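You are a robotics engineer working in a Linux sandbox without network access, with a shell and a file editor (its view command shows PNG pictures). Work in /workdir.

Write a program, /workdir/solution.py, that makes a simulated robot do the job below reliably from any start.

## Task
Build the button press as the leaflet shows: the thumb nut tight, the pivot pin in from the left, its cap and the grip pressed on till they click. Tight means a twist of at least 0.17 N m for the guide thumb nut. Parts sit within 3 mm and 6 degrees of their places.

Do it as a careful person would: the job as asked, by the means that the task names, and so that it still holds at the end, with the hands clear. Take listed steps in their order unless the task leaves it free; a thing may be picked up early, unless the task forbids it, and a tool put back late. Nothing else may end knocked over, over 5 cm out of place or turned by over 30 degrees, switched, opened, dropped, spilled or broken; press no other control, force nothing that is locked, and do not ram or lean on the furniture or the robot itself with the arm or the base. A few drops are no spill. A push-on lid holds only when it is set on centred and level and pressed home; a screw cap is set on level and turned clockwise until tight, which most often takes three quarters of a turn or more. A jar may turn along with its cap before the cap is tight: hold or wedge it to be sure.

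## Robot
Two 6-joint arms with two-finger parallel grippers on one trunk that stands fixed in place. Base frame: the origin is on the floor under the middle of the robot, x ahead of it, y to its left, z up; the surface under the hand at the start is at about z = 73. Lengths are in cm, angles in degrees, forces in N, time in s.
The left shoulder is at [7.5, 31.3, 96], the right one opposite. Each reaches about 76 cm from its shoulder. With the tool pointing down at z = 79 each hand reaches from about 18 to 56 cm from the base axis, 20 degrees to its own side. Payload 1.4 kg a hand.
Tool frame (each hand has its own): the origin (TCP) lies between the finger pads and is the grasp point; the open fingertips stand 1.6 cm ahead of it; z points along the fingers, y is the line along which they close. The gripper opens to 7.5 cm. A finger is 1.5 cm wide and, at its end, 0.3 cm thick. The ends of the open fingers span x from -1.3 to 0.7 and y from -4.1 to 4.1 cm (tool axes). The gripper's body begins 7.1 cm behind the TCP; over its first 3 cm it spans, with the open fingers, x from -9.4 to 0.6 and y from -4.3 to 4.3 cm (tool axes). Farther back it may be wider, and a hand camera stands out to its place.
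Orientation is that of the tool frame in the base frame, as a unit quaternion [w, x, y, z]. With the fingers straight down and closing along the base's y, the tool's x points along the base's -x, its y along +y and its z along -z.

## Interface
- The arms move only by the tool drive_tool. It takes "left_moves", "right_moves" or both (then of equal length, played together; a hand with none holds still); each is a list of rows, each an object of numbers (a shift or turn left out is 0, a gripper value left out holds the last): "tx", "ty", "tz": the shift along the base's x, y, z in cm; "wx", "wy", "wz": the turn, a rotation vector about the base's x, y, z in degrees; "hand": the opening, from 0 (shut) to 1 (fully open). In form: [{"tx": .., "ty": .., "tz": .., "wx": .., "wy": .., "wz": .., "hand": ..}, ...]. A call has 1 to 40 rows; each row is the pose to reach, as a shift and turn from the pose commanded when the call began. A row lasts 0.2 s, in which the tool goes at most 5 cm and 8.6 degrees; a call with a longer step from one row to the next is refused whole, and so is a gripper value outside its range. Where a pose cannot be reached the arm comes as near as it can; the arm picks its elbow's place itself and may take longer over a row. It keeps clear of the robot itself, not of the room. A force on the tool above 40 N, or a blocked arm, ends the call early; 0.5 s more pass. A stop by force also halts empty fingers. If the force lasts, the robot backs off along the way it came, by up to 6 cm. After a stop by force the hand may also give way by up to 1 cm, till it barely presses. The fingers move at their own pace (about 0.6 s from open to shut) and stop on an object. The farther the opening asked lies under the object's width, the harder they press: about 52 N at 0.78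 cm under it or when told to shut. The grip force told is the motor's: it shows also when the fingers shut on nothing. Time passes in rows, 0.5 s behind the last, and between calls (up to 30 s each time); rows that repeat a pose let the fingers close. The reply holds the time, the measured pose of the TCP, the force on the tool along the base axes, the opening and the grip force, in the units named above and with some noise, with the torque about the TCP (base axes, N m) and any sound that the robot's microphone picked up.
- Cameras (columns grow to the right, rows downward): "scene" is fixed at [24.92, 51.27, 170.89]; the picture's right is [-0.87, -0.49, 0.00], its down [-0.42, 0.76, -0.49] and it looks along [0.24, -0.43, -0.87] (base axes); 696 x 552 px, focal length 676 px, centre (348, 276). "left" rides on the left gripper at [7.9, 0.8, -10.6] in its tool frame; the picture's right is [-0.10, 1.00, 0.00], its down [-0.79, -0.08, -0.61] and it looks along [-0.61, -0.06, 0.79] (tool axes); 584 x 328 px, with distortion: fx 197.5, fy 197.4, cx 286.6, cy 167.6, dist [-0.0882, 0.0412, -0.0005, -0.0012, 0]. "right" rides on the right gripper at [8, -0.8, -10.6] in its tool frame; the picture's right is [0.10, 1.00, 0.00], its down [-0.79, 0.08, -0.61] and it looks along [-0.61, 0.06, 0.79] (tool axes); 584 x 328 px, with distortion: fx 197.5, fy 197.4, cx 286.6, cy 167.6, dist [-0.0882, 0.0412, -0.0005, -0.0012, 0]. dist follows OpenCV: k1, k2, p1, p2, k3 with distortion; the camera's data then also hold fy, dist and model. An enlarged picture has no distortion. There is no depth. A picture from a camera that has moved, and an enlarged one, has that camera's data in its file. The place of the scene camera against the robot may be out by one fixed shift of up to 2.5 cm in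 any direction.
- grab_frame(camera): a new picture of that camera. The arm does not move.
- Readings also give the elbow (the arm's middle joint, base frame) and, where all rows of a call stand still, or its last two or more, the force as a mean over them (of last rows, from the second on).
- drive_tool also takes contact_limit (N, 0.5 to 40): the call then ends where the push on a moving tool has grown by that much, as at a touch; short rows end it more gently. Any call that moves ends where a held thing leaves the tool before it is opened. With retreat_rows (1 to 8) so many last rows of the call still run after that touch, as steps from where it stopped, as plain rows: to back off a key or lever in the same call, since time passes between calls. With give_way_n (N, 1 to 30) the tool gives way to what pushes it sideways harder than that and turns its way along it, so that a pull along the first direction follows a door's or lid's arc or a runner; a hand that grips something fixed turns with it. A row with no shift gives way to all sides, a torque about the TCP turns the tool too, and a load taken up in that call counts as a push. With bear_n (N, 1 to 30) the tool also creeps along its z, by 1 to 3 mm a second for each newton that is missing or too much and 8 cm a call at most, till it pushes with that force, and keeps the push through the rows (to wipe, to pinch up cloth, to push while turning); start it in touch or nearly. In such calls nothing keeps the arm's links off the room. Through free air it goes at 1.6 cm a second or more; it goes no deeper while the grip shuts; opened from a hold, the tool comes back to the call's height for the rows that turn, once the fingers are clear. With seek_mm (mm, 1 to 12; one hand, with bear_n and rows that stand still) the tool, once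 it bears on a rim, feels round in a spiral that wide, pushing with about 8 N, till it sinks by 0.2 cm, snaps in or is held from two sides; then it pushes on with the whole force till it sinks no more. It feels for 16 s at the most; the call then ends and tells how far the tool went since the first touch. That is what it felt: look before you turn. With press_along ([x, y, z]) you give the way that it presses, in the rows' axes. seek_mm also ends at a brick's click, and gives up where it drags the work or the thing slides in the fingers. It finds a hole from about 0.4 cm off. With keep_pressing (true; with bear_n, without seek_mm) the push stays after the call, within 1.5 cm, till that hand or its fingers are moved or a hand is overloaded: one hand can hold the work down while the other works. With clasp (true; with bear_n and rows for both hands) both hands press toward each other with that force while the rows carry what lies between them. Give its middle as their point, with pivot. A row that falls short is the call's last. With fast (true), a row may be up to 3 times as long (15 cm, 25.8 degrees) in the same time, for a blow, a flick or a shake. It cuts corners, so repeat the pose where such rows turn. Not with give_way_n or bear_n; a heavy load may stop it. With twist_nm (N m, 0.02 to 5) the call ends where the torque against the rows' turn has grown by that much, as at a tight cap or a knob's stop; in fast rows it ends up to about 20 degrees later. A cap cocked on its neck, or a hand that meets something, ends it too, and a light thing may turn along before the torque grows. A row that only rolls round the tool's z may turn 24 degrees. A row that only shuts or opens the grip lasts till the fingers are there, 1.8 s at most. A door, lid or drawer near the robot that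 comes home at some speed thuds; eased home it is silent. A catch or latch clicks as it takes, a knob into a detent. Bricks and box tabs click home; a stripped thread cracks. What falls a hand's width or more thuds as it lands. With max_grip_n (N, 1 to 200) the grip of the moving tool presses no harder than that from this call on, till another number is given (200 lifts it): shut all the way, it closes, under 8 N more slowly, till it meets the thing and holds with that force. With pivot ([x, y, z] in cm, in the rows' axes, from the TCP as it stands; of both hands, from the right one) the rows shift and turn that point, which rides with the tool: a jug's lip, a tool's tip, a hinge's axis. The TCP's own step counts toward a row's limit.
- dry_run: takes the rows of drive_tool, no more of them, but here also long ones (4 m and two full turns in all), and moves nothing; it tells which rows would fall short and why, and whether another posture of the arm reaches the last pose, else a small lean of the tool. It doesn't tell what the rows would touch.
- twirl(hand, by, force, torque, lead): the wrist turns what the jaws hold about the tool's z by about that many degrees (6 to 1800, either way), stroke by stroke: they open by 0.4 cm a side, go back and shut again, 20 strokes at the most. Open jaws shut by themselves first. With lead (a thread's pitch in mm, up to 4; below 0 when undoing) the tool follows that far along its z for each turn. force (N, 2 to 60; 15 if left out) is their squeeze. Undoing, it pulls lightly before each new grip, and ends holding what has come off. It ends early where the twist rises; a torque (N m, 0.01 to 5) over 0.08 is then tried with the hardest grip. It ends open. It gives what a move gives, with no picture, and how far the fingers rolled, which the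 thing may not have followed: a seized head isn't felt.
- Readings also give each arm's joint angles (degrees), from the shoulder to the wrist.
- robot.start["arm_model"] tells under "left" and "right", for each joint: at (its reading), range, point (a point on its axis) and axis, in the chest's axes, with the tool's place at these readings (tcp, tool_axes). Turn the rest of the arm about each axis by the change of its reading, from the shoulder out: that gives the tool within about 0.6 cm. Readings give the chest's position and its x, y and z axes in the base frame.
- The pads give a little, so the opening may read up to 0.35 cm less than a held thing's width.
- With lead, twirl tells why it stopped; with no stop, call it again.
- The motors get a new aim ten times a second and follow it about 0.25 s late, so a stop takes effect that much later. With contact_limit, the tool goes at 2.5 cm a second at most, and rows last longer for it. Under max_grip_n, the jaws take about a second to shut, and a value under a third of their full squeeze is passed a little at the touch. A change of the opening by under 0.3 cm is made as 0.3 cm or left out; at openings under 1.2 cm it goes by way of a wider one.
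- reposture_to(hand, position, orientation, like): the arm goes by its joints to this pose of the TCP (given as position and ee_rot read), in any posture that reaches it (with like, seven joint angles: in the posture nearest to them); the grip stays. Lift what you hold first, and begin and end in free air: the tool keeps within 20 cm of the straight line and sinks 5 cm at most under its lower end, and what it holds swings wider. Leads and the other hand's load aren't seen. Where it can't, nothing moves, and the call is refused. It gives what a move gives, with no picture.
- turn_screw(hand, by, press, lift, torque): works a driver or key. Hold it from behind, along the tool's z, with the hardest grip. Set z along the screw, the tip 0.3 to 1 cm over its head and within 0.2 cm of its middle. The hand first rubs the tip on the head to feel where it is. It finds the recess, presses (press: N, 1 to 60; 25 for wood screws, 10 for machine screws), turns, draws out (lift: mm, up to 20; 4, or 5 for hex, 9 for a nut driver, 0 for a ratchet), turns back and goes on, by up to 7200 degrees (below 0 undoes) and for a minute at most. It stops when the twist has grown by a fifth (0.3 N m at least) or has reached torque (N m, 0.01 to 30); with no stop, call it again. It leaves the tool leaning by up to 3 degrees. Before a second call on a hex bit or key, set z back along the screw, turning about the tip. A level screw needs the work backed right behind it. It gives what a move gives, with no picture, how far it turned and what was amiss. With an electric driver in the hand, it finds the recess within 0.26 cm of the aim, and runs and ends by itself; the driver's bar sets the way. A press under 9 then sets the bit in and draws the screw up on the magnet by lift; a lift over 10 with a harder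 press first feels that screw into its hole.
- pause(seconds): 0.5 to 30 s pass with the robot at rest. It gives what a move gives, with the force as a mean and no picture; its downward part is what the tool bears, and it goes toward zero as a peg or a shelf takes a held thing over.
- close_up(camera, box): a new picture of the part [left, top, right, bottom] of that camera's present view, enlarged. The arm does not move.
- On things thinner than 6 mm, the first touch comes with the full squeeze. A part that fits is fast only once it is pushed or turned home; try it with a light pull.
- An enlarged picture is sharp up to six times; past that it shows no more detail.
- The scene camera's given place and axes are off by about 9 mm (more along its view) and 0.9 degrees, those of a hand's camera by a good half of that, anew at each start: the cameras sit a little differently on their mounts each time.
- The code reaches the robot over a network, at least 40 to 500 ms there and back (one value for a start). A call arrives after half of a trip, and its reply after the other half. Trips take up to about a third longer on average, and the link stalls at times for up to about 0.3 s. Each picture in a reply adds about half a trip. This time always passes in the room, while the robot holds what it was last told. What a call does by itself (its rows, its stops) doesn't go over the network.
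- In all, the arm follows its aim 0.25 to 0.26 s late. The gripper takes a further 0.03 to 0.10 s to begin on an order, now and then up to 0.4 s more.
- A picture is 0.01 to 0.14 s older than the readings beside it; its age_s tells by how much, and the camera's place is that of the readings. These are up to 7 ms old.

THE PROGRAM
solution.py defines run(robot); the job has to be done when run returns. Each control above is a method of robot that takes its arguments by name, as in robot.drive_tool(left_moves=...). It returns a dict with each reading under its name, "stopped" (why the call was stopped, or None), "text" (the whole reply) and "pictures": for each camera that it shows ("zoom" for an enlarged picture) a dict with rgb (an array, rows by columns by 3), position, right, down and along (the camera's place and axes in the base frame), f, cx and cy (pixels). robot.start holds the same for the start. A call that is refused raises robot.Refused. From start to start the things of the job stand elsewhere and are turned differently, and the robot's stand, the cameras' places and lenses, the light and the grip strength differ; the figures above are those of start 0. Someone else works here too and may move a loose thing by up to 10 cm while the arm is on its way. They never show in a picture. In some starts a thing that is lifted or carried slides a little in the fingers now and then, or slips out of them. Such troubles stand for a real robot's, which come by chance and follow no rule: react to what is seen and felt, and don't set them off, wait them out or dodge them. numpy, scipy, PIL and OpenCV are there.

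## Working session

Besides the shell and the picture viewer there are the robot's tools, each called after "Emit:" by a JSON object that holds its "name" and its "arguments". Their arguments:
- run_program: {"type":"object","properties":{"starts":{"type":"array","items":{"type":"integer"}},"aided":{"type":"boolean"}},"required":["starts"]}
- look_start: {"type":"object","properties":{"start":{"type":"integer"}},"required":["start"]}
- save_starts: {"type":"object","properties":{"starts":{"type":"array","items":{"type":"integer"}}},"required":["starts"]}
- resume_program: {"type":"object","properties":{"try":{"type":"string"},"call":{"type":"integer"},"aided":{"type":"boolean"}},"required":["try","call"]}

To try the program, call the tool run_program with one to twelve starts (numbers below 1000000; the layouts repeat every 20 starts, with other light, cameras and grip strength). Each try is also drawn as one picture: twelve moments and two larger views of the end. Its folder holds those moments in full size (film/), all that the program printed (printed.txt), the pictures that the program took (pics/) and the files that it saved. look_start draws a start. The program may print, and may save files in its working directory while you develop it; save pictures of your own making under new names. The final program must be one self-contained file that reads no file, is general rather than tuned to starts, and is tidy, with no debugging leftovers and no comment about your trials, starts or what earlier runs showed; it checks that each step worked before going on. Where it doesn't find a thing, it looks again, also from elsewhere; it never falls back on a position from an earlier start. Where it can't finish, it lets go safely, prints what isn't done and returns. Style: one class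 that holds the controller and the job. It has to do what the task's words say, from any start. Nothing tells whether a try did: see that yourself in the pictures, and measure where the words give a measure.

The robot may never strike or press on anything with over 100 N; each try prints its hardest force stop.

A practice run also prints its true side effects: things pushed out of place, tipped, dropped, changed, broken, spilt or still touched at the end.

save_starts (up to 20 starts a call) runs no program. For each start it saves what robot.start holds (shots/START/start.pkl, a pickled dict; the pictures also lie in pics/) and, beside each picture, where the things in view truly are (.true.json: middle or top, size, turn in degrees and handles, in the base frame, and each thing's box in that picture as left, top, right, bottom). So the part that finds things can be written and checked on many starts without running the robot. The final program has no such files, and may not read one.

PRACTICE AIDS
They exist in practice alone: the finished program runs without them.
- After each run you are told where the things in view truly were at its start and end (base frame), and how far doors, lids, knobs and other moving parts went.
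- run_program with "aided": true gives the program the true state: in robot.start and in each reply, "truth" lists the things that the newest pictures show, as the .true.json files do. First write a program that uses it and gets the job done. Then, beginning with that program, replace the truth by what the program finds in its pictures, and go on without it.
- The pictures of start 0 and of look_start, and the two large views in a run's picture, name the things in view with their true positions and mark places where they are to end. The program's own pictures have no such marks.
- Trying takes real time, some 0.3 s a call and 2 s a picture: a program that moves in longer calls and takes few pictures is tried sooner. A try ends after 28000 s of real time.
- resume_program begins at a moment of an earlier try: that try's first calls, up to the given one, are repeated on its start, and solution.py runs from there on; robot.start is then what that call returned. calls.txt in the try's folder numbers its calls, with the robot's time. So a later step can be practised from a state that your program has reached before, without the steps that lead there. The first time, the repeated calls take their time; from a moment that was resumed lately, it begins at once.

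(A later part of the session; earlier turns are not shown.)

```bash
cd /workdir; cat src/h_job.py
```

```text
    # ------------------------------------------------------------ the steps of the leaflet

    def leave(self, hand, seat):
        """Makes sure that the held part is at its seat, and leaves it there."""
        self.sight(hand, seat, self.off_seat(hand, seat)[2])
        if np.hypot(*self.off_seat(hand, seat)[:2]) > .5:
            raise Trouble(f'the {self.held[hand][0]} is beside its place')
        self.release(hand)

    def release(self, hand):
        name = self.held[hand][0]
        self.let_go(hand)
        self.seated[name] = inverse(self.frame()) @ self.work() @ PARTS[name].seat
        self.slide(hand, self.tool(hand) @ shift(0, 0, -2.5), .6)

    def insert(self, name):
        """Puts a part into its hole or over its stud."""
        hand, seat = self.fetch(name)
        self.approach(hand, seat, PARTS[name].depth)
        self.enter(hand, seat, PARTS[name].depth)
        if not self.lower(hand, seat, RELEASE.get(name, 0.), 4, twist=4 * (name == 'guide')):
            raise Trouble(f'the {name} sticks')
        self.leave(hand, seat)

    def put_spring(self, name):
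        hand, seat = self.fetch(name)
        self.approach(hand, seat, 0)
        self.lay(hand, seat, .2, .7)
        self.lower(hand, seat, 0, 1, 1.5)
        self.leave(hand, seat)

    def put_ram(self, name):
        """The ram passes through the spring, wherever that stands, and takes it along to the bush's bore."""
        hand, seat = self.fetch(name)
        self.focus_on('spring')
        self.approach(hand, seat, PARTS[name].depth)
        self.align(hand, seat, 10.2, .15)
        for _ in range(4):
            self.align(hand, seat, 9.5, .07)
            inward = np.clip(between(self.work() @ seat, self.frame() @ seat)[:2], -.3, .3)
            keys = (3, .3, 8.8, 0), (3, 1, 8.3, .5), (1, 1, 8.3, .5)
            off = self.stroke(hand, seat, [(rows, *share * inward, z, 0, 0, 0, 0, 0, -press) for rows, share, z, press in keys])
            if 8.5 < off[2] < 8.9 and np.hypot(*off[:2]) < .6:
                self.lower(hand, seat @ shift(*inward, 0), 8.2, 2, 1.)
            seen, off = self.sight(hand, seat, 8.2), self.off_seat(hand, seat)
            if seen and off[2] < 8.7 and np.hypot(*off[:2]) < .45:
                break
            self.draw_back(hand, seat, 10.2)
            self.unsettle_focus(1)
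            self.watch_seat(hand, seat, PARTS[name].depth, True)
        else:
            raise Trouble('the ram does not go into the spring')
        self.draw_back(hand, seat, 7.8)
        self.focus_on(None)
        self.align(hand, seat, 7.2, .07)
        self.stroke(hand, seat, [(5, 0, 0, 5.5, 0, 0, 0, 0, 0, -1.5)])
        if not self.lower(hand, seat, .3, 4, 2):
            raise Trouble('the ram sticks')
        self.leave(hand, seat)

    def put_lever(self, name):
        """The lever dips into the fork with one edge first, and is laid down with its hole in line with the fork's."""
        hand, seat = self.fetch(name)
        self.approach(hand, seat, PARTS[name].depth)

        def dip(side, keys):
            return self.stroke(hand, seat, [(rows, side * x, 0, z, 0, side * lean, 0, side * push, 0, -press)
                                            for rows, x, z, lean, push, press in keys])

        for side in (1, -1) * 3:
            self.align(hand, seat, 2.9, .08)
            off = dip(side, [(3, -.25, 2.9, 12, 0, 0), (4, -.25, 2.15, 12, 0, 1), (1, -.25, 2.15, 12, 0, 1)])
            level = 2.15 - max(off[2] - 2.25, 0)
            off = dip(side, [(2, -.25, level, 12, 0, 1.5), (4, 0, level - .1, 12, 1.2, 1.5),
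                             (5, 0, level - .4, 0, .6, 1), (2, 0, level - .5, 0, 0, 1)])
            if off[2] < 2.1 and abs(off[0]) < .4 and self.lower(hand, seat, .6, 2, 1.):
                self.lay(hand, seat, .14, 0)
                return self.leave(hand, seat)
            self.slide(hand, self.over_seat(hand, seat, 3.2), .4, free=False)
        raise Trouble('the lever does not go into the fork')

    def put_cap(self, name):
        """The left hand keeps the pin's head against the fork while the right one puts the cap on its end."""
        hand, seat = self.fetch(name)
        self.approach(hand, seat, PARTS[name].depth)
        self.align(hand, seat, 1.7, .1)
        across = self.frame()[:3, 0]
        self.brace('left', 'pin', across, 32)
        for _ in range(3):
            self.push('left', shift(.3 * across) @ self.tool('left'), PINCH, np.outer([2, 3.5, 3.5], across))
            backed = self.tool('left')
            self.enter(hand, seat, PARTS[name].depth)
            self.lower(hand, seat, .1)
            self.press(hand, -across, 'left', across, lambda force: force - 2, (12, 20, 27))
            if not self.snapped():
                self.sight(hand, seat, 0)
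            off = self.off_seat(hand, seat)
            if self.snapped() or max(np.hypot(*off[:2]), (backed - self.tool('left'))[:3, 3] @ across + off[2]) < .5:
                self.release(hand)
                return self.unhand('left')
            self.slide(hand, self.over_seat(hand, seat, 2), .4, free=False)
        raise Trouble('the cap does not go on the pin')

    def put_grip(self, name):
        """The rod gives way to the lightest touch, so the grip can't feel its way: it is aimed anew till it slides on."""
        hand, seat = self.fetch(name)
        mouth = PARTS[name].depth
        self.focus_on('lever')
        self.approach(hand, seat, mouth)
        for attempt in range(12):
            self.align(hand, seat, mouth + .35, .05)
            aim = self.random.normal(size=2) * .07 * (attempt > 1)
            height = self.stroke(hand, seat, [(rows, *aim, mouth - 1, 0, 0, 0, 0, 0, 0) for rows in (6, 2)])[2]
            if height < mouth - .45 and self.sight(hand, seat, height) and np.hypot(*self.off_seat(hand, seat)[:2]) < .5:
                self.lower(hand, seat, 0, 2)
            if self.off_seat(hand, seat)[2] < 1.5:
                return self.leave(hand, seat)
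            self.draw_back(hand, seat, mouth + .6)
            if attempt % 3 == 2:
                self.watch_seat(hand, seat, mouth, True)
        raise Trouble('the grip does not go on the rod')

    def unhand(self, hand):
        self.follow(hand, self.joints(hand)[None], free=False)
        self.set_gap(hand, self.gap[hand] + 1.4)
        self.slide(hand, self.tool(hand) @ shift(0, 0, -2.5), .6)

    def snap_cap(self):
        """Squeezes the pin's head and the cap in one hand. They barely fit, so one finger first leans on the head."""
        turns = tool_axes(*np.meshgrid([90, -90], np.arange(-60, 76, 5.))).reshape(-1, 3, 3)
        grasps = pose(turns, PIVOT + .2 * X) @ shift(-PINCH)
        worths = {hand: self.grasp_worth(hand, grasps, FULL_GAP, ['pin', 'cap', 'arm']) for hand in SIDE}
        hand, grasp = self.best_of(worths, grasps)
        side = -np.sign(grasp[0, 1])
        finger = shift(0, side * FULL_GAP / 2, FINGERTIP[2])
        start = grasp @ nudge(finger, np.array([0, .3 * side, -2.4, 10 * side, 0, 0])) @ inverse(finger)
        self.go_over(hand, start, FULL_GAP, 1.5)
        self.slide(hand, self.frame() @ start, .5)
        self.see_frame(self.look(hand, apply(self.frame(), PIVOT), 7))
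        self.settle(hand, self.frame() @ start, finger[:3, 3], within=.12)
        keys = [(4, .3, 1, 10, 0, 0), (3, -.2, 1, 10, 3, 0), (2, -.2, 1, 10, 3, 0),
                (5, -.2, .8, 0, 2.5, 0), (4, -.15, 0, 0, 1, 1.5)]
        self.trace(hand, self.frame() @ grasp @ finger, finger,
                   [(rows, 0, side * out, -back, side * lean, 0, 0, 0, -side * push, ahead)
                    for rows, out, back, lean, push, ahead in keys])
        if between(self.frame() @ grasp, self.tool(hand))[2] > -.8:
            self.follow(hand, self.joints(hand)[None], free=False)
            self.set_gap(hand, 0, max_grip_n=200)
            self.note(self.robot.pause(seconds=.5))
            self.set_gap(hand, FULL_GAP)
        self.slide(hand, self.tool(hand) @ shift(0, 0, -3), .5, free=False)
        return self.snapped()

    def snap_grip(self):
        """One hand pushes the grip along the rod while the other holds the base down, lest the frame tip."""
        back = -self.place_of('grip')[:3, 2]
        knob = self.seated['grip'] @ KNOB_GRASPS
        ends = []
        for hand in SIDE:
            pushes = self.grasp_worth(hand, knob, KNOB.width + 1.2, ['grip', 'arm'], back, 48)
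            holds = self.grasp_worth(OTHER[hand], BASE_HOLDS @ shift(0, 0, -.5), 0, ['arm'], -Z, 42)
            qs = self.reach(OTHER[hand], self.frame() @ BASE_HOLDS)[0]
            for i in np.argsort(-pushes)[:20]:
                boxes = self.arm_boxes(hand, self.reach(hand, self.frame() @ knob[i])[0])
                to_links = distance(arm_balls(OTHER[hand], qs), boxes).min(1) - LINK_RADIUS
                worth = holds * np.clip(np.minimum(self.room(OTHER[hand], qs, 0, boxes)[1], to_links) / 3, 0, 1)
                ends.append((pushes[i] + worth.max(), hand, knob[i], BASE_HOLDS[worth.argmax()]))
        _, hand, grasp, hold = max(ends, key=lambda end: end[0])
        helper = OTHER[hand]
        self.park(hand)
        self.go_over(helper, hold, 0, 2)
        self.slide(helper, self.frame() @ hold @ shift(0, 0, -.2), .5)
        self.push(helper, self.frame() @ hold, FINGERTIP, np.outer([1, 3, 3], -Z))
        self.go_over(hand, grasp, KNOB.width + 1.4, 2.5, False)
        self.close_on(hand, grasp, KNOB.width)
        self.press(hand, back, helper, -Z, lambda force: np.minimum(1.3 * force - 7, 29), (22, 27, 31, 35, 39, 43))
        self.unhand(hand)
        self.slide(helper, shift(0, 0, 2.5) @ self.tool(helper), .6)
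        return self.snapped()

    def grip_aside(self, anew):
        """How far the grip is seen beside the middle of the press."""
        self.see_seated('grip', anew)
        return apply(self.seated['grip'], middle_of('grip'))[0]

    def centre_lever(self):
        """The lever has play in the fork; fingers that close on its ball from both sides set it straight."""
        grasps = PARTS['grip'].seat @ KNOB_GRASPS
        grasps, aside = grasps[np.abs(grasps[:, 0, 1]) > .99], 0.
        for attempt in range(8):
            off, allowed = self.grip_aside(False), .11 + .02 * attempt
            if abs(off) < allowed + .06:
                off = (off + self.grip_aside(True)) / 2
            if abs(off) < allowed:
                return
            aside -= off * .5 * (attempt > 0)
            worths = {hand: self.grasp_worth(hand, grasps, KNOB.width + 2.2, ['grip', 'arm']) for hand in SIDE}
            hand, grasp = self.best_of(worths, shift(aside * X) @ grasps)
            self.park(OTHER[hand])
            self.go_over(hand, grasp, KNOB.width + 2.2, 2.5)
            self.close_on(hand, grasp, KNOB.width, 15)
            self.unhand(hand)
        raise Trouble('the lever does not stay straight')

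    def nut_strokes(self):
        """The hand, and its grasps on the nut from the start of a stroke to its end."""
        T, plans = self.frame() @ PARTS['nut'].seat @ shift(0, 0, .25), []
        for hand in SIDE:
            cost = self.costs(hand, 'nut', T, GRASPS['nut'], True)
            for count in range(4, 12):
                worst = np.max([np.roll(cost, -k, 1) for k in range(count + 1)], 0) + np.abs(TILTS)[:, None] / 90 - count / 6
                tilt, spin = np.unravel_index(worst.argmin(), worst.shape)
                plans.append((worst.min(), hand, TILTS[tilt], spin * 10 - 180 + np.arange(2 * count, -1, -1) * 5.))
        cost, hand, tilt, spins = min(plans, key=lambda plan: plan[0])
        if not np.isfinite(cost):
            raise Trouble('there is no room to turn the nut')
        return hand, inverse(self.frame()) @ T @ grasp_poses(PARTS['nut'], np.full(len(spins), tilt), spins)

    def tighten_nut(self):
        """Turns the nut down stroke by stroke till it twice stands a twist well over the one asked for."""
        hand, grasps = self.nut_strokes()
        wide = PARTS['nut'].width + .8
        self.go_over(hand, grasps[-1], wide + .4, 2.5)
        self.slide(hand, self.frame() @ grasps[-1], .6)
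        stops = 0
        for stroke in range(int(3600 / (5 * len(grasps)))):
            qs = self.reach(hand, self.frame() @ grasps)[0]
            back = forward(hand, self.aims_for(hand, np.r_[self.joints(hand)[None], qs[::-2], qs[:1]])[0])
            self.drive({hand: back}, {hand: np.r_[[wide] * (len(back) - 1), 0]}, max_grip_n=50 if stops else 25)
            if abs(self.gap[hand] - PARTS['nut'].width) > .45:
                break
            done = self.follow(hand, qs[1:], free=False, twist_nm=FIRM_TWIST if stops else .15)
            early = np.linalg.norm(between(self.frame() @ grasps[-1], self.tool(hand))[3:]) > 2.5 * len(grasps) - 5
            stops = 0 if done else stops + (early or not stops)
            if stops > 2:
                break
            if stroke % 8 == 7:
                self.see_frame(self.look(hand, apply(self.frame(), STUD), 9))
        self.unhand(hand)
        return stops > 2

    def see_seated(self, name, anew=False):
        """Looks at a part that was left at its seat and tells whether it sits well; one that is gone is forgotten."""
        part, marks = PARTS[name], apply(self.place_of(name), core_of(name))
        centre = np.array(part.hold) * [0, 1, 1]
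        point = apply(self.place_of(name), centre)
        marks = np.r_[[point], marks[distance(marks, boxes_at(self.frame(), FRAME_BOXES)) > .1]]
        slides = self.frame()[:3, 1] * (name == 'lever')  # how far its hole is off the fork's shows best from the side
        self.focus_on(name)
        sightings = 0
        for attempt in range(4):
            hand = self.view_from_near(point, marks, [*self.seated], anew or attempt > 0, slides)
            if not self.look_at_frame(hand, point, 15 if name == 'grip' else 9, 1.):
                self.check_frame()
                point = apply(self.place_of(name), centre)
            elif self.see_focus(hand, point, 3.5 + .2 * size_of(name), 1.2):
                sightings += 1
                off = between(part.seat, self.seated[name])
                well = -.6 < off[2] < SEATED_BELOW.get(name, .3) and np.hypot(*off[:2]) < SEATED_WITHIN.get(name, .25)
                if well or sightings > 1:
                    break
        self.focus_on(None)
        if not sightings:
            self.forget(name)
            raise Lost(f'the {name} is not at its place')
        return well

    def to_do(self):
        return [name for name in STEPS if name not in self.fast]

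    def clicked(self, name):
        return name in ('cap', 'grip') and name in self.seated and self.snapped()

    def do_step(self):
        """Puts the next part on, checks it and makes it fast."""
        name = self.to_do()[0]
        met = MEETS.get(name)
        if met and name not in self.seated and name in self.tried and not self.see_seated(met):
            self.fast.discard(met)
            return
        self.tried.add(name)
        if not (self.clicked(name) or name in self.seated and self.see_seated(name)):
            self.heard = ''
            dict(spring=self.put_spring, ram=self.put_ram, lever=self.put_lever, cap=self.put_cap,
                 grip=self.put_grip).get(name, self.insert)(name)
            if not (self.clicked(name) or self.see_seated(name)):
                raise Trouble(f'the {name} does not sit well')
        fasten = dict(nut=self.tighten_nut, cap=self.snap_cap, grip=self.snap_grip).get(name)
        if fasten and not self.clicked(name) and not fasten():
            raise Trouble(f'the {name} is not fast')
        if met:
            self.seated[met] = PARTS[met].seat
        if name == 'grip':
            self.park_both()
            self.centre_lever()
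            self.fast.discard('die')  # it only stands in its hole, so the snap may have jolted it
        self.fast.add(name)
        self.heard, self.failed = '', {hand: [] for hand in SIDE}

    def recover(self, trouble):
        print('Trying again, as', trouble)
        for hand in SIDE:
            self.failed[hand].append(self.tool(hand))
        self.free_hands()

    def free_hands(self):
        self.focus_on(None)
        for hand in SIDE:
            if hand in self.held and self.withdraw(hand):
                self.set_down(hand)
            elif self.gripping(hand):
                self.unhand(hand)

    def draw_back(self, hand, seat, height):
        """Moves the held part along a seat's axis to that height."""
        way = (self.work() @ seat)[:3, 2] * (height - self.off_seat(hand, seat)[2])
        self.slide(hand, shift(way) @ self.tool(hand), .4, free=False)
        self.check_load(hand)

    def withdraw(self, hand):
        """Draws the held part out of its seat, if it is in it; one that will not come out is left there."""
        name = self.held[hand][0]
        part = PARTS[name]
        for attempt in range(4):
            off = self.off_seat(hand, part.seat)
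            if np.hypot(*off[:2]) > 2.8 or not -1.5 < off[2] < part.depth + .7 * (not attempt):
                return True
            if attempt == 2:
                self.rock(hand, inverse(self.work()) @ self.load(hand), -4)
            self.draw_back(hand, part.seat, part.depth + 1)
        self.release(hand)
        return False

    def take_bearings(self):
        """Finds the frame and learns the arms' errors from it, which is void if it is moved meanwhile."""
        self.state, self.spread, self.frame_anchor = 0 * FIRST_DOUBT, np.diag(FIRST_DOUBT ** 2), None
        self.find_frame()
        self.park_both()
        self.see_frame(self.look('scene', apply(self.frame(), (1, 4, 10)), 20), 6.)
        self.see_surroundings()
        before = inverse(self.camera('scene')) @ self.frame()
        for hand in sorted(SIDE, key=lambda hand: -SIDE[hand] * self.frame()[1, 3]):
            self.calibrate(hand)
            self.park_both()
        self.check_frame()
        if np.linalg.norm(between(self.camera('scene') @ before, self.frame())[[0, 1, 5]] * STANCE_CM) > 1.5:
            raise Trouble('the frame has been moved')

    def get_ready(self):
        """Finds the frame, what stands around and the parts."""
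        self.fixtures = [box_of((TABLE_FRONT, 120), (-40, 25), (TABLE, TABLE + 24))]
        self.park_both()
        self.persist(self.take_bearings, remedy=self.park_both)
        self.see_surroundings()
        self.persist(self.survey)
        self.see_surroundings()

    def persist(self, task, *arguments, remedy=None):
        """Does a task, and after trouble frees the hands, looks around and tries again."""
        trouble = None
        for _ in range(6):
            try:
                if trouble:
                    self.recover(trouble)
                    (remedy or self.survey)()
                return task(*arguments)
            except Trouble as new:
                trouble = new
        raise trouble

    def assemble(self):
        """Does the steps in their order; the frame is brought home first, and again if someone moves it."""
        stance = np.zeros(3)
        for _ in range(2 * len(STEPS)):
            if not self.to_do():
                break
            self.persist(self.survey)
            if np.linalg.norm(stance_gap(stance, stance_of(self.frame())) * STANCE_CM) > 5 and 'lever' not in self.seated:
                with suppress(Trouble):
                    self.bring_home()
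                stance = stance_of(self.frame())
            self.persist(self.do_step)

    def build(self):
        try:
            self.get_ready()
            self.assemble()
        except Trouble as trouble:
            print('Stopped, as', trouble)
            with suppress(Trouble):
                self.free_hands()
        print('Not done: ' + ', '.join(self.to_do()) if self.to_do() else 'The press is built.')
        self.park_both()


def run(robot):
    PressBuilder(robot).build()
```

```bash
cd /workdir; grep -n "def press" -A45 src/f_parts.py; grep -n "def push" -A25 src/*.py; cat res.sh; sed -n 955,975p runs/068_start280/calls.txt | cut -c1-400
```

```text
583:    def press(self, hand, way, helper, counter, share, levels):
584-        """One hand pushes ever harder, and the other with a share of that the counter way, till it snaps."""
585-        starts = {arm: self.tool(arm) for arm in SIDE}
586-        most = self.strength(helper, self.joints(helper), counter)
587-        for level in levels:
588-            forces = level * np.array([.2, .45, .7, .9, 1, 1, 1, .75, .5, .25, 0, 0])
589-            holds = np.clip(share(np.maximum(forces, np.roll(forces, -1) * (forces > 0))), 0, most)
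590-            self.drive({hand: self.pushing(hand, starts[hand], PINCH, np.outer(forces, way)),
591-                        helper: self.pushing(helper, starts[helper], PINCH, np.outer(holds, counter))})
592-            if self.snapped() or max(np.linalg.norm((self.tool(arm) - starts[arm])[:3, 3]) for arm in SIDE) > 2.5:
593-                break
594-
595-    def snapped(self):
596-        return 'snap' in self.heard or 'click' in self.heard
src/d_core.py:602:    def push(self, hand, T, point, forces, torque=(0, 0, 0), **options):
src/d_core.py-603-        """Aims at the tool poses T while a point of the tool pushes with the forces, a row each."""
src/d_core.py-604-        return self.drive({hand: self.pushing(hand, T, point, forces, torque)}, **options)
src/d_core.py-605-
src/d_core.py:606:    def pushing(self, hand, T, point, forces, torque=(0, 0, 0)):
src/d_core.py-607-        qs = np.broadcast_to(joints_for(hand, T)[0], (len(forces), 6))
src/d_core.py-608-        leads = [give(hand, q, point, *load) for q, *load in zip(qs, forces, np.broadcast_to(torque, (len(qs), 3)))]
src/d_core.py-609-        return forward(hand, np.clip(self.aims_for(hand, qs)[0] + leads, LOWEST, HIGHEST))
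src/d_core.py-610-
src/d_core.py-611-    def trace(self, hand, T, P, keys):
src/d_core.py-612-        """Moves the pose P, which rides with the tool, by keys of: rows, shift and turn from T, and force, in the axes of T."""
src/d_core.py-613-        keys = np.array([np.r_[0, between(T, self.tool(hand) @ P), 0, 0, 0], *keys], float)
src/d_core.py-614-        marks = np.cumsum(keys[:, 0])
src/d_core.py-615-        rows = np.array([np.interp(np.arange(1, marks[-1] + 1), marks, column) for column in keys.T[1:]]).T
src/d_core.py-616-        self.push(hand, nudge(T, rows[:, :6]) @ inverse(P), P[:3, 3], rows[:, 6:] @ T[:3, :3].T)
src/d_core.py-617-
src/d_core.py-618-    def set_gap(self, hand, gap, **options):
src/d_core.py-619-        self.drive({hand: self.aim[hand][None]}, {hand: gap}, **options)
src/d_core.py-620-
src/d_core.py-621-    def gripping(self, hand):
src/d_core.py-622-        return self.gap[hand] > .5 and self.grip[hand] > 5
src/d_core.py-623-
src/d_core.py-624-    def out_of_sight(self, hand):
src/d_core.py-625-        """The folded posture in which an arm hides the least from the scene camera."""
src/d_core.py-626-        points, eye = np.r_[WORK_AREA[::4] + Z, WORK_AREA[::8] + 20 * Z], self.camera('scene')[:3, 3]
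src/d_core.py-627-        choices = [np.r_[swing * SIDE[hand], FOLDED] for swing in (55, 70, 85, 100)]
src/d_core.py-628-        shares = [hidden(points, eye, shadow_of(self.arm_boxes(hand, q, 0))['solids'], .5).mean() for q in choices]
src/d_core.py-629-        return choices[np.argmin(shares + .02 * np.arange(4))]
src/d_core.py-630-
src/d_core.py-631-    def park(self, hand):
#!/bin/bash
# res.sh RUN TAG : build a resume solution
cd /workdir; s=${1##*start}; (cat dev/res.py; echo "RESUME={$s:'/workdir/runs/$1/cp/$2.pkl'}"; [ -n "$3" ] && cat $3) > /tmp/tail.py; python build.py /tmp/tail.py; grep "CHECKPOINT $2 " runs/$1/log.txt
955 1724.2 s drive_tool
956 1725.5 s drive_tool
957 1736.0 s drive_tool
958 1736.2 s close_up
959 1738.8 s drive_tool
960 1739.7 s drive_tool
961 1740.6 s drive_tool
962 1741.6 s drive_tool
963 1742.5 s drive_tool
964 1744.2 s drive_tool
965 1747.2 s drive_tool
966 1750.4 s drive_tool
967 1752.5 s drive_tool
968 1753.4 s reposture_to
969 1754.4 s reposture_to
970 1755.3 s drive_tool
971 1756.4 s drive_tool
972 1758.2 s drive_tool
973 1759.8 s drive_tool
974 1769.3 s drive_tool
975 1770.2 s drive_tool
```

```bash
cd /workdir; sed -n 1,140p src/c_things.py
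```

```text
# ---------------------------------------------------------------- the press and its parts
# Frame axes: origin on the table under the ram, x to the right and y to the back of the press.

TABLE, TABLE_FRONT = 73., 30.
WORK_AREA = np.array([(x, y, TABLE) for x in range(32, 75, 2) for y in range(-60, 43, 2)])
WOOD = (-9, 12.5), (-6, 14.5), (.38, 3.5)
PLATE = (-4.5, 10), (-3.5, 13), (3.5, 5.7)
ARM = (-1.95, 1.95), (-2.1, 7.37), (14.5, 17.5)
CHEEK = (.89, 1.95), (3.62, 7.37), (17.5, 24.2)
STOP = (-.89, .89), (4.35, 7.37), (17.5, 21.73)
COLUMN = (-1.95, 1.95), (7.25, 12.5), (5.7, 17.5)
PIVOT = np.array([0, 5.5, 22.87])
STUD = np.array([6.64, 0, 7.85])
DOWEL = np.array([8.83, 0, 6.68])
FRAME_MIDDLE = np.array([1.75, 4.25, 0])


def frame_shape():
    (_, side), (nose, _), (under, top) = ARM
    (slot, _), (front, back), (_, crown) = CHEEK
    deck, (near, far) = PLATE[2][1], COLUMN[1]
    shapes = [brick(*PLATE), block(*np.array(WOOD) + [.06, -.06]), block(*ARM), block(*STOP),
              wire([(-side, front, top), (-side, nose, top), (side, nose, top), (side, front, top)]),
              wire([(-side, near - .5, under), (-side, nose, under), (side, nose, under), (side, near - .5, under)]),
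              wire(loop(*STOP[:2], STOP[2][1])), ring(1.04, (0, 0, top)), ring(.64, (0, 0, deck)),
              hull([(x, y, z) for x in (.1 - side, side - .1) for y, z in
                    [(near + .1, deck), (far - .1, deck), (far - .5, 13.5), (9.8, top - .7), (near + .1, top)]])]
    shapes += [lathe([(r, deck), (r, at[2])], (at[0], 0, 0)) for r, at in ((.27, STUD), (.3, DOWEL))]
    for s in (-1, 1):
        x = sorted((s * slot, s * side))
        shapes += [block(x, *CHEEK[1:]), wire(loop(x, CHEEK[1], crown)),
                   wire([(s * side, nose, under), (s * side, nose, top)]),
                   wire([(x[0], front, crown), (x[0], front, top), (x[1], front, top), (x[1], front, crown)]),
                   wire([(s * side, back, top), (s * side, back, crown)]),
                   wire([(s * slot, back, STOP[2][1]), (s * slot, back, crown)]),
                   ring(.44, PIVOT + s * side * X, X), ring(.44, PIVOT + s * slot * X, X),
                   rod((s * (side - .5), near + .5, deck + .5), (s * (side - .5), near + .5, 12), .5)]
    x, y, z = np.array(WOOD) + [.3, -.3]
    for level in z:
        corners = loop(x, y, level)
        shapes += [rod(a, b, .3) for a, b in zip(corners, corners[1:])]
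    return join(*shapes)


FRAME_SHAPE = frame_shape()
FRAME_BOXES = [box_of(*WOOD), box_of(*PLATE), box_of(*ARM), box_of(*COLUMN), box_of(ARM[0], *CHEEK[1:]),
               post(.3, (5.7, STUD[2]), STUD[0]), post(.3, (5.7, DOWEL[2]), DOWEL[0])]

# A part's origin is its leading end: it goes to its seat along its own -z, the last depth cm inside something.
# width is what the fingers close on, and the fingertips stay above hold (in the part's z).
Part = namedtuple('Part', 'shape boxes height width hold seat depth spins')


def turned_part(profile, rings, posts, width, hold, seat, depth, smooth=False):
    shape = join(lathe(profile, smooth=smooth), *[ring(r, (0, 0, z)) for r, z in rings])
    return Part(shape, [post(r, z) for r, *z in posts], profile[-1][1], width, (0, 0, hold), seat, depth, None)


PARTS = {
    'die': turned_part([(.6, 0), (.6, 1.1), (1.2, 1.1), (1.2, 2.47), (1.05, 2.7)], [(.85, 2.71)],
                       [(.6, 0, 1.1), (1.2, 1.1, 2.7)], 2.4, 1.35, shift(0, 0, 4.6), 1.1),
    'guide': Part(join(brick((-3.8, 3.1), (-2.2, 2.2), (0, .54), .15), brick((-3.8, -3.09), (-2.2, 2.2), (.54, 2.16), .15),
                       ring(.38, (0, 0, .54)), ring(.38, (2.2, 0, .54))),
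                  [box_of((-3.8, 3.1), (-2.2, 2.2), (0, .54)), box_of((-3.8, -3.09), (-2.2, 2.2), (0, 2.16))],
                  2.16, 4.4, (-3.35, 0, .3), shift(STUD[0], 0, 5.7), 2.15, (0, 180)),
    'nut': turned_part([(.64, 0), (.64, .75), (1.265, .75), (1.265, 1.8), (1.17, 1.9)], [(.43, 1.91), (.33, -.01)],
                       [(.64, 0, .75), (1.265, .75, 1.9)], 2.53, .65, shift(STUD[0], 0, 6.24), 1.61),
    'bush': turned_part([(.9, 0), (.99, .1), (.99, 2.88), (1.4, 2.88), (1.4, 3.51), (1.325, 3.6)], [(.85, 3.61), (.75, -.01)],
                        [(1, 0, 2.88), (1.4, 2.88, 3.6)], 2.8, 2.2, shift(0, 0, 14.62), 2.88),
    'spring': Part(coil(.97, .26, [0, .55, 6.45, 7], [.11, .13, 2.27, 2.29]), [post(1.1, (0, 2.4))],
                   2.4, 2.2, (0, 0, .6), shift(0, 0, 18.22), 0., None),
    'ram': turned_part([(.54, 0), (.695, .2), (.695, 9), (1.3, 9), (1.3, 9.88), (1.2, 10)], [],
                       [(.7, 0, 9), (1.3, 9, 10)], 2.6, 8.5, shift(0, 0, 11.62), 9.7),
    'lever': Part(join(brick((-.8, .8), (-7.76, 1.8), (0, 2), .2), ring(.46, (.8, 0, 1), X), ring(.46, (-.8, 0, 1), X),
                       lathe([(.49, 7.76), (.49, 16.83), (.36, 17)], (0, 0, 1), -Y)),
                  [box_of((-.8, .8), (-7.76, 1.8), (0, 2)), box_of((-.5, .5), (-17, -7.76), (.5, 1.5))],
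                  2., 1.6, (0, -5.2, .45), shift(0, PIVOT[1], 21.8), 2.4, (90, -90)),
    'pin': turned_part([(.32, 0), (.4, .1), (.4, 5), (1.01, 5), (1.01, 6.29), (.9, 6.4)], [],
                       [(.4, 0, 5), (1.01, 5, 6.4)], 2.02, 5.15, along(-X, PIVOT + 3.05 * X), 5.),
    'cap': turned_part([(1.01, 0), (1.01, 1), (1, 1.45), (.8, 1.7)], [(.85, 1.71), (.42, -.01)], [(1.01, 0, 1.7)],
                       2.02, .3, along(X, PIVOT + 1.95 * X), 1.1, True),
    'grip': turned_part([(1.09, 0), (1.09, 4.03), (1.5, 4.86), (1.65, 5.54), (1.39, 6.61), (.58, 7.2)], [(.52, -.01)],
                        [(1.09, 0, 4.2), (1.6, 4.2, 7.2)], 2.18, 1.9, along(-Y, PIVOT - 13 * Y), 4., True)}

KNOB = PARTS['grip']._replace(width=3.3, hold=(0, 0, 4.4))  # the grip, held by its ball
PINCH = np.array([0, 0, .8])
MOST_LEAD = 9.6  # degrees; with a joint's aim farther ahead, the arm counts as blocked
FINGERTIP = np.array([0, 0, 1.6])
FIRM_TWIST = .3  # N m

# A stance is the x and y of the frame's middle and its heading; at home both hands reach every seat.
HOME, HOME_SPREAD = np.array([47., -9, -85]), np.array([3.5, 6, 8])
STANCE_CM = np.array([1, 1, .2])
BASE_RIM = wire(loop(*WOOD[:2], 2), 2.5)['edges'][:, :3]
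FEET = np.array(loop((-7.5, 11), (-4.5, 13), 0)[:4])
FRAME_WEIGHT, FRICTION, PAYLOAD = 25., .9, 14.
FOOT_LOADS = np.array([(FRAME_WEIGHT, *loads) for loads in product((0, 1.5, 3, 5.5, 8), repeat=4)
                       if 0 <= FRAME_WEIGHT - sum(loads) <= PAYLOAD])
GRASP_BEARS = np.array([1.6, .45, 1.6])  # N m about the tool's axes
HAUL_GRASPS = np.array([pose(tool_axes(spin, tilt), at) for tilt in range(-20, 81, 10)
                        for at, spins in (((0, 5.5, 21), (0, 90, 180, -90)), ((0, .2, 15.8), (90, -90))) for spin in spins])
BASE_HOLDS = np.array([pose(tool_axes(spin, tilt, roll), (x, y, WOOD[2][1])) @ shift(-FINGERTIP) for spin in range(0, 181, 30)
                       for x, y in ((-7, -4.5), (-2, -4.8), (6, -4.8), (11, -4.8))
                       for tilt in (0, 15, 30) for roll in (-45, 0, 45)])

TILT = dict(die=-30, guide=-25, nut=0, pin=20, cap=20)  # liked between the tool's z and the part's -z
LIFT = dict(die=2., pin=3.3)  # out of the die block
RELEASE = dict(bush=.9, nut=1.6)  # height over the seat at which the fingers open
SQUEEZE = dict(spring=10)
WEIGHT = dict(die=.65, guide=1.6, nut=.4, bush=.5, spring=.1, ram=1.45, lever=2.7, pin=.5, cap=.1, grip=.4)  # N
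ENTRY = dict(die=(.2, 10), guide=(.1, -6), nut=(.1, -8), bush=(.3, 10), pin=(.12, 10),
             cap=(.12, -10))  # cm short of the middle and degrees of lean with which a part first touches
ENTERED = dict(nut=.3, cap=.3)
# By how much a part that was left at its seat may be off, in its own axes.
DRIFT = {**dict.fromkeys(PARTS, (.12, .12, .5, 1.5, 1.5, .01)), 'guide': (.12, .12, .5, 1.5, 1.5, 2),
         'spring': (.4, .4, .05, .3, .3, .01), 'grip': (.3, .1, .5, 1.5, 2, .01),
         'lever': (.08, .2, .1, 1.5, 1, 2.5), 'pinned lever': (.06, .015, .05, 1.5, 1, 2.5)}
VAGUE = {'spring': (.02, .02, .4), 'pinned lever': (.02, .5, .02)}  # coils and a rod look much the same when slid along
SEATED_BELOW, SEATED_WITHIN = dict(nut=.9, cap=.42, grip=1.), dict(spring=.55, lever=.2, grip=1.)  # cm, if not the usual
REST_TURNS = dict(guide=range(0, 360, 45), lever=range(-60, 61, 30), grip=range(-60, 61, 30))
HANDY = np.array([42, 35, TABLE])  # for the left hand
MEETS = dict(ram='spring', pin='lever', cap='pin')  # a part that is put on may push this one away, or else sets it right
DETOUR = 2.  # cost of setting a part down on the way
SEATED_BY = dict(guide=['right'], pin=['left'], cap=['right'])  # at home, only this hand gets to the seat

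BLOCK_SIZE = (-8.5, 8.5), (-3, 3), (0, 3.2)
BLOCK_HOLES = np.array([(x, 0, 4.5) for x in (0, -5.5, 5.5)])
PARTS['block'] = Part(brick(*BLOCK_SIZE), [box_of(*BLOCK_SIZE)], 3.2, 6., (0, 0, 0), None, 0., (0,))
STEPS = 'die', 'guide', 'nut', 'bush', 'spring', 'ram', 'lever', 'pin', 'cap', 'grip'
LIKELY, SURE = .42, .62  # scores of a match
TALLEST = 10.  # of the loose things
BUSY = .006  # clutter that bare table does not reach
ALIKE = 'nut', 'bush', 'spring', 'cap'  # small and round, so that one may be taken for another from afar
IN_BLOCK = dict(die=2.08, pin=.8)  # height at which they stand in the die block
TINT = dict(block='yellow', bush='yellow', nut='yellow', lever='red', cap='black', grip='black')  # all others are grey


def frame_at(stances, level):
    at = np.concatenate([stances[..., :2], 0 * stances[..., 2:] + level], -1)
    return pose(turn(2, stances[..., 2]), at) @ shift(-FRAME_MIDDLE)
```

```bash
cd /workdir; cat dev/t11.py; python dev/t11.py 2>&1 | tail -40 | cut -c1-200; tail -60 runs/068_start280/log.txt | cut -c1-220 | head -5; grep -n "CHECKPOINT" runs/068_start280/log.txt | tail -5
```

```text
import numpy as np,glob,re,pickle
from sol import *
np.set_printoptions(precision=1,suppress=True,linewidth=170)
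rows=[]
for d in sorted(glob.glob('../runs/05[259]_*')+glob.glob('../runs/06*')):
    try: log=open(d+'/log.txt').read();S=pickle.load(open(d+'/shots.pkl','rb'))
    except Exception: continue
    m=re.search(r"((?:   (?:press|!) .*\n)+)\[#(\d+) [^\]]*\] press \[(.*)\] None\n((?:   .*\n)*).*snap_grip \[\] True",log)
    if not m: continue
    n=int(m.group(2));a=[s for s in S if s['call']<n][-1];b=[s for s in S if s['call']>n]
    if not b: continue
    A,B=a['truth'],b[-1]['truth'];B0=b[min(2,len(b)-1)]['truth']
    P=re.findall(r'press (\w+) l at \[([^\]]*)\].*r at \[([^\]]*)\]',m.group(1));pusher=m.group(3)[2 if 0 else 1]
    pts=np.array([[np.array(x.split(),float) for x in p[1:]] for p in P]);hi=int(pusher=='l')
    fa,fb=A['press frame'],B0['press frame']
    dy=wrap(B0['lower die']['yaw']-A['lower die']['yaw']-fb['yaw']+fa['yaw'])
    rows.append((len(P),d[8:],pusher,'STOP' if 'stopped' in m.group(1) else '','thud' if 'thud' in m.group(1)+m.group(4) else '','helper',pts[0,hi],pts[-1,hi]-pts[0,hi],'frame',round(np.hypot(*np.subtract(fb['centre'],fa['centre'])[:2]),1),fb['yaw']-fa['yaw'],'die',dy,B0['lower die']['centre'][2],B0['lower die']['tilt']))
for r in sorted(rows,key=lambda r:r[0]):
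    if r[0]>2 or r[3] or abs(r[12])>6 or r[13]!=78.9: print(*r)
import collections
print(collections.Counter((r[0],r[2]) for r in rows))
Counter()
   v621 left frame ok 0.62 [ 0. -0. -0.  0. -0.  0.]
   v622 left focus die False 0.14 [0. 0. 0. 0. 0. 0.]
   v623 right frame ok 0.67 [ 0.01 -0.01  0.    0.    0.   -0.  ]
   v624 right focus die False 0.19 [0. 0. 0. 0. 0. 0.]
   v625 right frame ok 0.55 [ 0.   -0.01  0.    0.    0.   -0.01]
413:[#717 t=1358 real=2005 cpu=229] CHECKPOINT lever call 717
455:[#773 t=1448 real=2124 cpu=244] CHECKPOINT pin call 773
492:[#826 t=1542 real=2269 cpu=255] CHECKPOINT cap call 826
505:[#843 t=1583 real=2318 cpu=269] CHECKPOINT fail_travel_843 call 843
607:[#999 t=1809 real=2656 cpu=309] CHECKPOINT grip call 999
```

```bash
cd /workdir; sed -n 560,625p runs/068_start280/log.txt | cut -c1-260; cd dev; python t11.py | cut -c1-200 | tail -40
```

```text
   #929 put_grip [0.01 0.01 4.36] -> [ 0.29 -0.01  3.   -0.14 -0.61  0.16] lag [-0.6 -0.7 -0.8 -0.6] [0.6 0.2 0.4 0.4]
   v411 right frame ok 0.66 [-0.  0. -0. -0.  0.  0.]
   v412 right held True 0.52 [-0.    0.01 -0.  ] [ 0.12  0.   -0.07]
   v413 right focus lever None 0.00 [ 0.02 -0.    0.02 -0.29  0.07 -1.98]
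   v414 left frame ok 0.61 [ 0.  0. -0. -0.  0. -0.]
   v415 left held True 0.75 [ 0.01 -0.01  0.01] [-0.07  0.01  0.02]
   v416 left focus lever True 0.90 [ 0.02 -0.    0.03 -0.39  0.11 -1.95]
   #936 lower [0.35 0.06 3.2 ] -> [ 0.42  0.41  1.89  1.12 -0.76  0.24] lag [-0.6 -0.7 -0.8 -0.6] [0.6 0.2 0.4 0.4]
   #937 lower [0.42 0.41 1.89] -> [ 0.53  0.38  0.8   0.47 -0.52  0.21] lag [-0.6 -0.7 -0.8 -0.6] [0.6 0.2 0.4 0.4]
   #938 lower [0.53 0.38 0.8 ] -> [ 0.45  0.33 -0.17  0.25 -0.14  0.18] lag [-0.6 -0.7 -0.8 -0.6] [0.6 0.2 0.4 0.4]
[#938 t=1692 real=2473 cpu=291] lower ['right'] True
   v417 right frame ok 0.60 [-0.  0. -0. -0.  0.  0.]
   v418 right held True 0.64 [-0.   -0.02 -0.  ] [0.05 0.   0.04]
   v419 right focus lever None 0.00 [ 0.02 -0.    0.03 -0.39  0.11 -1.95]
   v420 left frame ok 0.59 [ 0.  0.  0. -0.  0. -0.]
   v421 left held True 0.78 [-0.01  0.   -0.01] [-0.53  0.03  0.49]
   v422 left focus lever True 0.70 [ 0.04  0.    0.05 -0.51  0.17 -0.04]
[#947 t=1699 real=2489 cpu=292] leave ['right'] None
   v423 left frame ok 0.61 [ 0.  0. -0. -0. -0. -0.]
   v424 left focus grip True 0.89 [ 0.14 -0.07  0.23 -0.66  0.57 -0.17]
[#951 t=1708 real=2496 cpu=294] see_seated ['grip'] True
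   v425 right frame ok 0.55 [-0.  0. -0. -0.  0.  0.]
   v426 left frame ok 0.70 [ 0.01  0.   -0.   -0.   -0.   -0.01]
   settle in 4 [0.35 0.3  0.17 0.29 0.14 0.14]
   press True l at [ -0.26 -13.85  23.46] q [ -79.   27.  103.   33.   58. -110.] maxlead [5.4 0.3 1.1 5.1 6.3 0.4] r at [11.4  -5.02  5.15] q [ 13.  28. 119.  20.   5. -27.] maxlead [0.  5.2 3.  2.3 4.4 1. ]
   press True l at [ -0.16 -13.94  23.49] q [ -79.   27.  104.   32.   58. -110.] maxlead [6.6 1.  1.2 5.6 7.8 0.8] r at [11.36 -5.05  5.1 ] q [ 13.  28. 119.  20.   5. -27.] maxlead [0.2 6.6 4.6 2.6 5.8 1.3]
   ! #967 drive_tool stopped in row 8 (right hand): the force on the tool passed its limit at 40 N (the readings are from after the stop); the commanded pose is now the measured one ['heard: snap', 'stopped in row 8 (right hand): the force on the tool passed i
   press False l at [ -0.77 -13.15  23.47] q [ -78.   27.  103.   33.   58. -110.] maxlead [6.6 0.1 0.8 7.2 8.2 1.5] r at [10.47 -4.79  5.19] q [ 13.  28. 119.  18.   6. -28.] maxlead [0.3 6.8 3.9 4.1 7.5 2. ]
[#969 t=1754 real=2600 cpu=299] press ['left', 'right'] None
   ! #970 drive_tool None ['heard: thud']
[#973 t=1760 real=2609 cpu=299] snap_grip [] True
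   v427 right frame FAILED 0.64 [0. 0. 0. 0. 0. 0.]
   v428 right frame ok 0.65 [-0.3   0.8   0.   -0.    0.   -1.82]
   v429 right focus grip True 0.78 [ 0.08 -0.02  0.3  -0.75  0.9  -0.17]
[#980 t=1780 real=2628 cpu=303] see_seated ['grip'] True
   v430 right frame ok 0.52 [-0.05 -0.01  0.    0.    0.   -0.05]
   v431 right focus grip True 0.66 [ 0.11  0.05  0.32 -1.83  0.   -0.17]
[#983 t=1786 real=2633 cpu=305] see_seated ['grip'] True
   v432 right frame ok 0.64 [ 0.09 -0.04  0.   -0.   -0.   -0.  ]
   v433 right frame ok 0.60 [ 0.02  0.   -0.   -0.    0.   -0.03]
   v434 right focus grip True 0.70 [-0.03  0.07  0.29 -0.53 -0.15 -0.17]
[#996 t=1805 real=2651 cpu=308] see_seated ['grip'] True
   v435 right frame ok 0.66 [ 0.    0.   -0.    0.   -0.    0.01]
   v436 right focus grip True 0.87 [ 0.03  0.08  0.2  -0.86  0.11 -0.17]
[#999 t=1809 real=2656 cpu=309] see_seated ['grip'] True
[#999 t=1809 real=2656 cpu=309] centre_lever [] None
[#999 t=1809 real=2656 cpu=309] DONE grip (array([ -0.12, -11.22,  22.6 ]), 90, 91.0)
[#999 t=1809 real=2656 cpu=309] CHECKPOINT grip call 999
   v437 scene frame ok 0.64 [ 0.07 -0.11  0.01  0.01 -0.    0.03]
   v439 block loose 0.88 [ 0.02  0.05 -0.07]
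[#1003 t=1816 real=2665 cpu=312] survey 3 pics; sought [] errors {} frame [ 48.63  -9.21 -90.58] ([49.7, -8.0], -89.0, 0)
[#1003 t=1816 real=2665 cpu=312] STEP die
   v440 right frame ok 0.69 [-0.   -0.    0.   -0.    0.    0.01]
   v441 right focus die False 0.13 [ 0.01 -0.04  0.01  0.05  0.15  0.  ]
   v442 left frame ok 0.66 [-0.   -0.    0.    0.    0.    0.01]
   v443 left focus die False 0.11 [ 0.01 -0.04  0.01  0.05  0.15  0.  ]
   v444 left frame ok 0.64 [ 0.    0.   -0.   -0.   -0.   -0.01]
   v445 left focus die False 0.28 [ 0.01 -0.04  0.01  0.05  0.15  0.  ]
   v446 left frame ok 0.73 [ 0.    0.   -0.    0.    0.   -0.01]
   v447 left focus die False 0.13 [ 0.01 -0.04  0.01  0.05  0.15  0.  ]
[#1016 t=1848 real=2694 cpu=317] forget ['die'] None
[#1016 t=1848 real=2694 cpu=317] see_seated TROUBLE the die is not at its place
[#1016 t=1848 real=2694 cpu=317] TROUBLE die the die is not at its place
[#1016 t=1848 real=2694 cpu=317] recover [Lost('the die is not at its place')] None
   v448 scene frame ok 0.65 [ 0.01 -0.    0.    0.01 -0.    0.02]
   v450 block loose 0.88 [ 0.   -0.   -0.07]
3 052_start159 l   helper [11.1 -5.2  5.2] [-0.2 -0.1 -0. ] frame 0.0 0.0 die 0.0 78.9 0
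3 055_start160 l   helper [11.4 -5.1  5.2] [ 0.1  0.  -0.1] frame 0.0 0.0 die 0.0 78.9 0
3 055_start161 l   helper [11.  -5.5  5.3] [-0.1  0.   0. ] frame 0.1 0.0 die 0.0 78.9 0
3 055_start163 l   helper [10.8 -5.3  5.2] [-0.2  0.   0. ] frame 0.2 -1.0 die 0.0 78.9 0
3 055_start176 l   helper [11.5 -5.   5.2] [-0.4 -0.1  0. ] frame 0.1 -1.0 die 0.0 78.9 0
3 059_start160 l   helper [11.1 -4.8  5.3] [-0.1 -0.1 -0. ] frame 0.0 -1.0 die 1.0 78.9 0
3 059_start164 l   helper [11.2 -5.1  5.2] [ 0. -0.  0.] frame 0.0 0.0 die 0.0 78.9 0
3 059_start168 l   helper [11.2 -5.   5.2] [-0.1 -0.   0. ] frame 0.1 0.0 die 0.0 78.9 0
3 059_start182 l   helper [11.4 -5.2  5.2] [-0.  -0.1  0. ] frame 0.0 0.0 die 0.0 78.9 0
3 059_start189 l   helper [11.  -5.3  5.2] [0.1 0.  0. ] frame 0.0 0.0 die 0.0 78.9 0
3 060_start198 l   helper [11.4 -5.   5.1] [-0.5 -0.1  0. ] frame 0.4 -1.0 die 0.0 78.9 0
3 060_start199 l   helper [11.4 -5.3  5.2] [-0.  -0.  -0.1] frame 0.0 0.0 die 0.0 78.9 0
3 060_start210 l   helper [11.5 -5.   5.1] [-0.7 -0.1  0. ] frame 0.4 -2.0 die 0.0 78.9 0
3 060_start212 l   helper [11.1 -5.2  5.2] [-0.3 -0.1 -0. ] frame 0.2 -1.0 die 0.0 78.9 0
3 062_start196 l   helper [11.5 -5.   5.2] [-0.1 -0.  -0. ] frame 0.1 0.0 die 0.0 78.9 0
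3 062_start204 l   helper [11.2 -5.   5.2] [-0.1 -0.1 -0. ] frame 0.0 -1.0 die 1.0 78.9 0
3 062_start209 l   helper [11.3 -5.2  5.2] [-0.1  0.   0. ] frame 0.0 -1.0 die 1.0 78.9 0
3 062_start213 l   helper [11.1 -5.   5.2] [-0.2 -0.  -0. ] frame 0.2 -1.0 die 0.0 78.9 0
3 064_start230 l   helper [11.3 -4.8  5.2] [-0.6 -0.  -0. ] frame 0.4 -3.0 die 1.0 78.9 0
3 064_start231 l   helper [11.2 -5.2  5.2] [-0.3 -0.1 -0. ] frame 0.2 -1.0 die 0.0 78.9 0
3 067_start259 l   helper [11.4 -4.6  5.2] [-0.6 -0.2  0. ] frame 0.4 -2.0 die -1.0 78.9 0
3 067_start261 l   helper [11.7 -4.7  5.3] [-0.1 -0.  -0. ] frame 0.1 0.0 die -1.0 78.9 0
3 067_start262 l   helper [11.2 -5.1  5.2] [0.2 0.  0. ] frame 0.0 0.0 die 0.0 78.9 0
3 067_start264 l   helper [11.3 -4.5  5.3] [-0.3 -0.   0. ] frame 0.3 -1.0 die -1.0 78.9 0
3 067_start266 l   helper [11.3 -5.2  5.2] [-0.6 -0.1  0. ] frame 0.6 -3.0 die -1.0 78.9 0
3 067_start267 l   helper [11.6 -5.1  5.2] [ 0.1 -0.1 -0. ] frame 0.0 0.0 die 0.0 78.9 0
3 067_start269 l   helper [11.1 -5.2  5.2] [-0.7 -0.1 -0. ] frame 0.4 -2.0 die 0.0 78.9 0
3 067_start270 l   helper [11.1 -5.3  5.1] [-0.2 -0.   0. ] frame 0.0 0.0 die 0.0 78.9 0
3 068_start271 l   helper [11.1 -5.2  5.2] [-0.1 -0.   0. ] frame 0.0 0.0 die 0.0 78.9 0
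3 068_start274 l   helper [11.3 -5.   5.1] [-0.1 -0.   0. ] frame 0.0 0.0 die 0.0 78.9 0
3 068_start275 l   helper [11.4 -5.   5.2] [0.2 0.  0. ] frame 0.0 0.0 die 0.0 78.9 0
3 068_start280 l STOP thud helper [11.4 -5.   5.2] [-0.9  0.2  0. ] frame 0.6 -2.0 die -168.0 5.8 90
4 052_start142 l   helper [11.2 -4.9  5.2] [-0.7 -0.1  0. ] frame 0.5 -4.0 die 1.0 78.9 0
4 063_start216 l   helper [11.4 -5.2  5.2] [-0.7 -0.1 -0. ] frame 0.5 -3.0 die 0.0 78.9 0
4 063_start222 l   helper [11.1 -5.3  5.2] [-0.8 -0.   0. ] frame 0.9 -5.0 die 0.0 78.9 0
4 064_start228 l   helper [11.2 -5.   5.2] [-0.7 -0.1  0. ] frame 0.6 -3.0 die 0.0 78.9 0
4 064_start232 l   helper [11.  -5.3  5.2] [-0.2 -0.  -0. ] frame 0.2 -1.0 die 0.0 78.9 0
4 067_start268 l   helper [10.9 -5.2  5.3] [-0.5 -0.   0. ] frame 0.5 -3.0 die 0.0 78.9 0
4 068_start276 l   helper [11. -5.  5.] [-0.8 -0.2  0. ] frame 0.4 -3.0 die 0.0 78.9 0
Counter({(2, 'l'): 32, (3, 'l'): 32, (1, 'l'): 25, (4, 'l'): 7, (3, 'r'): 1, (2, 'r'): 1})
```

```bash
cd /workdir; cat dev/res.py; cat dev/full.py | head -150; cat /tmp/t_one.py
```

```text
def run(robot):
    import re,glob
    cv2.setNumThreads(1)
    start=re.search(r'start(\d+)',os.getcwd()).group(1)
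    s=resumed(robot,RESUME[int(start)]);guarded(s,s.build)
def run(robot):
    cv2.setNumThreads(1);s=Spy(robot);guarded(s,s.build)
def run(robot):
    import re
    cv2.setNumThreads(1)
    start=re.search(r'start(\d+)',os.getcwd()).group(1)
    s=resumed(robot,RESUME[int(start)]);s.refuted=[]
    def go():
        s.persist(s.survey);s.persist(s.do_step)
    guarded(s,go)
```

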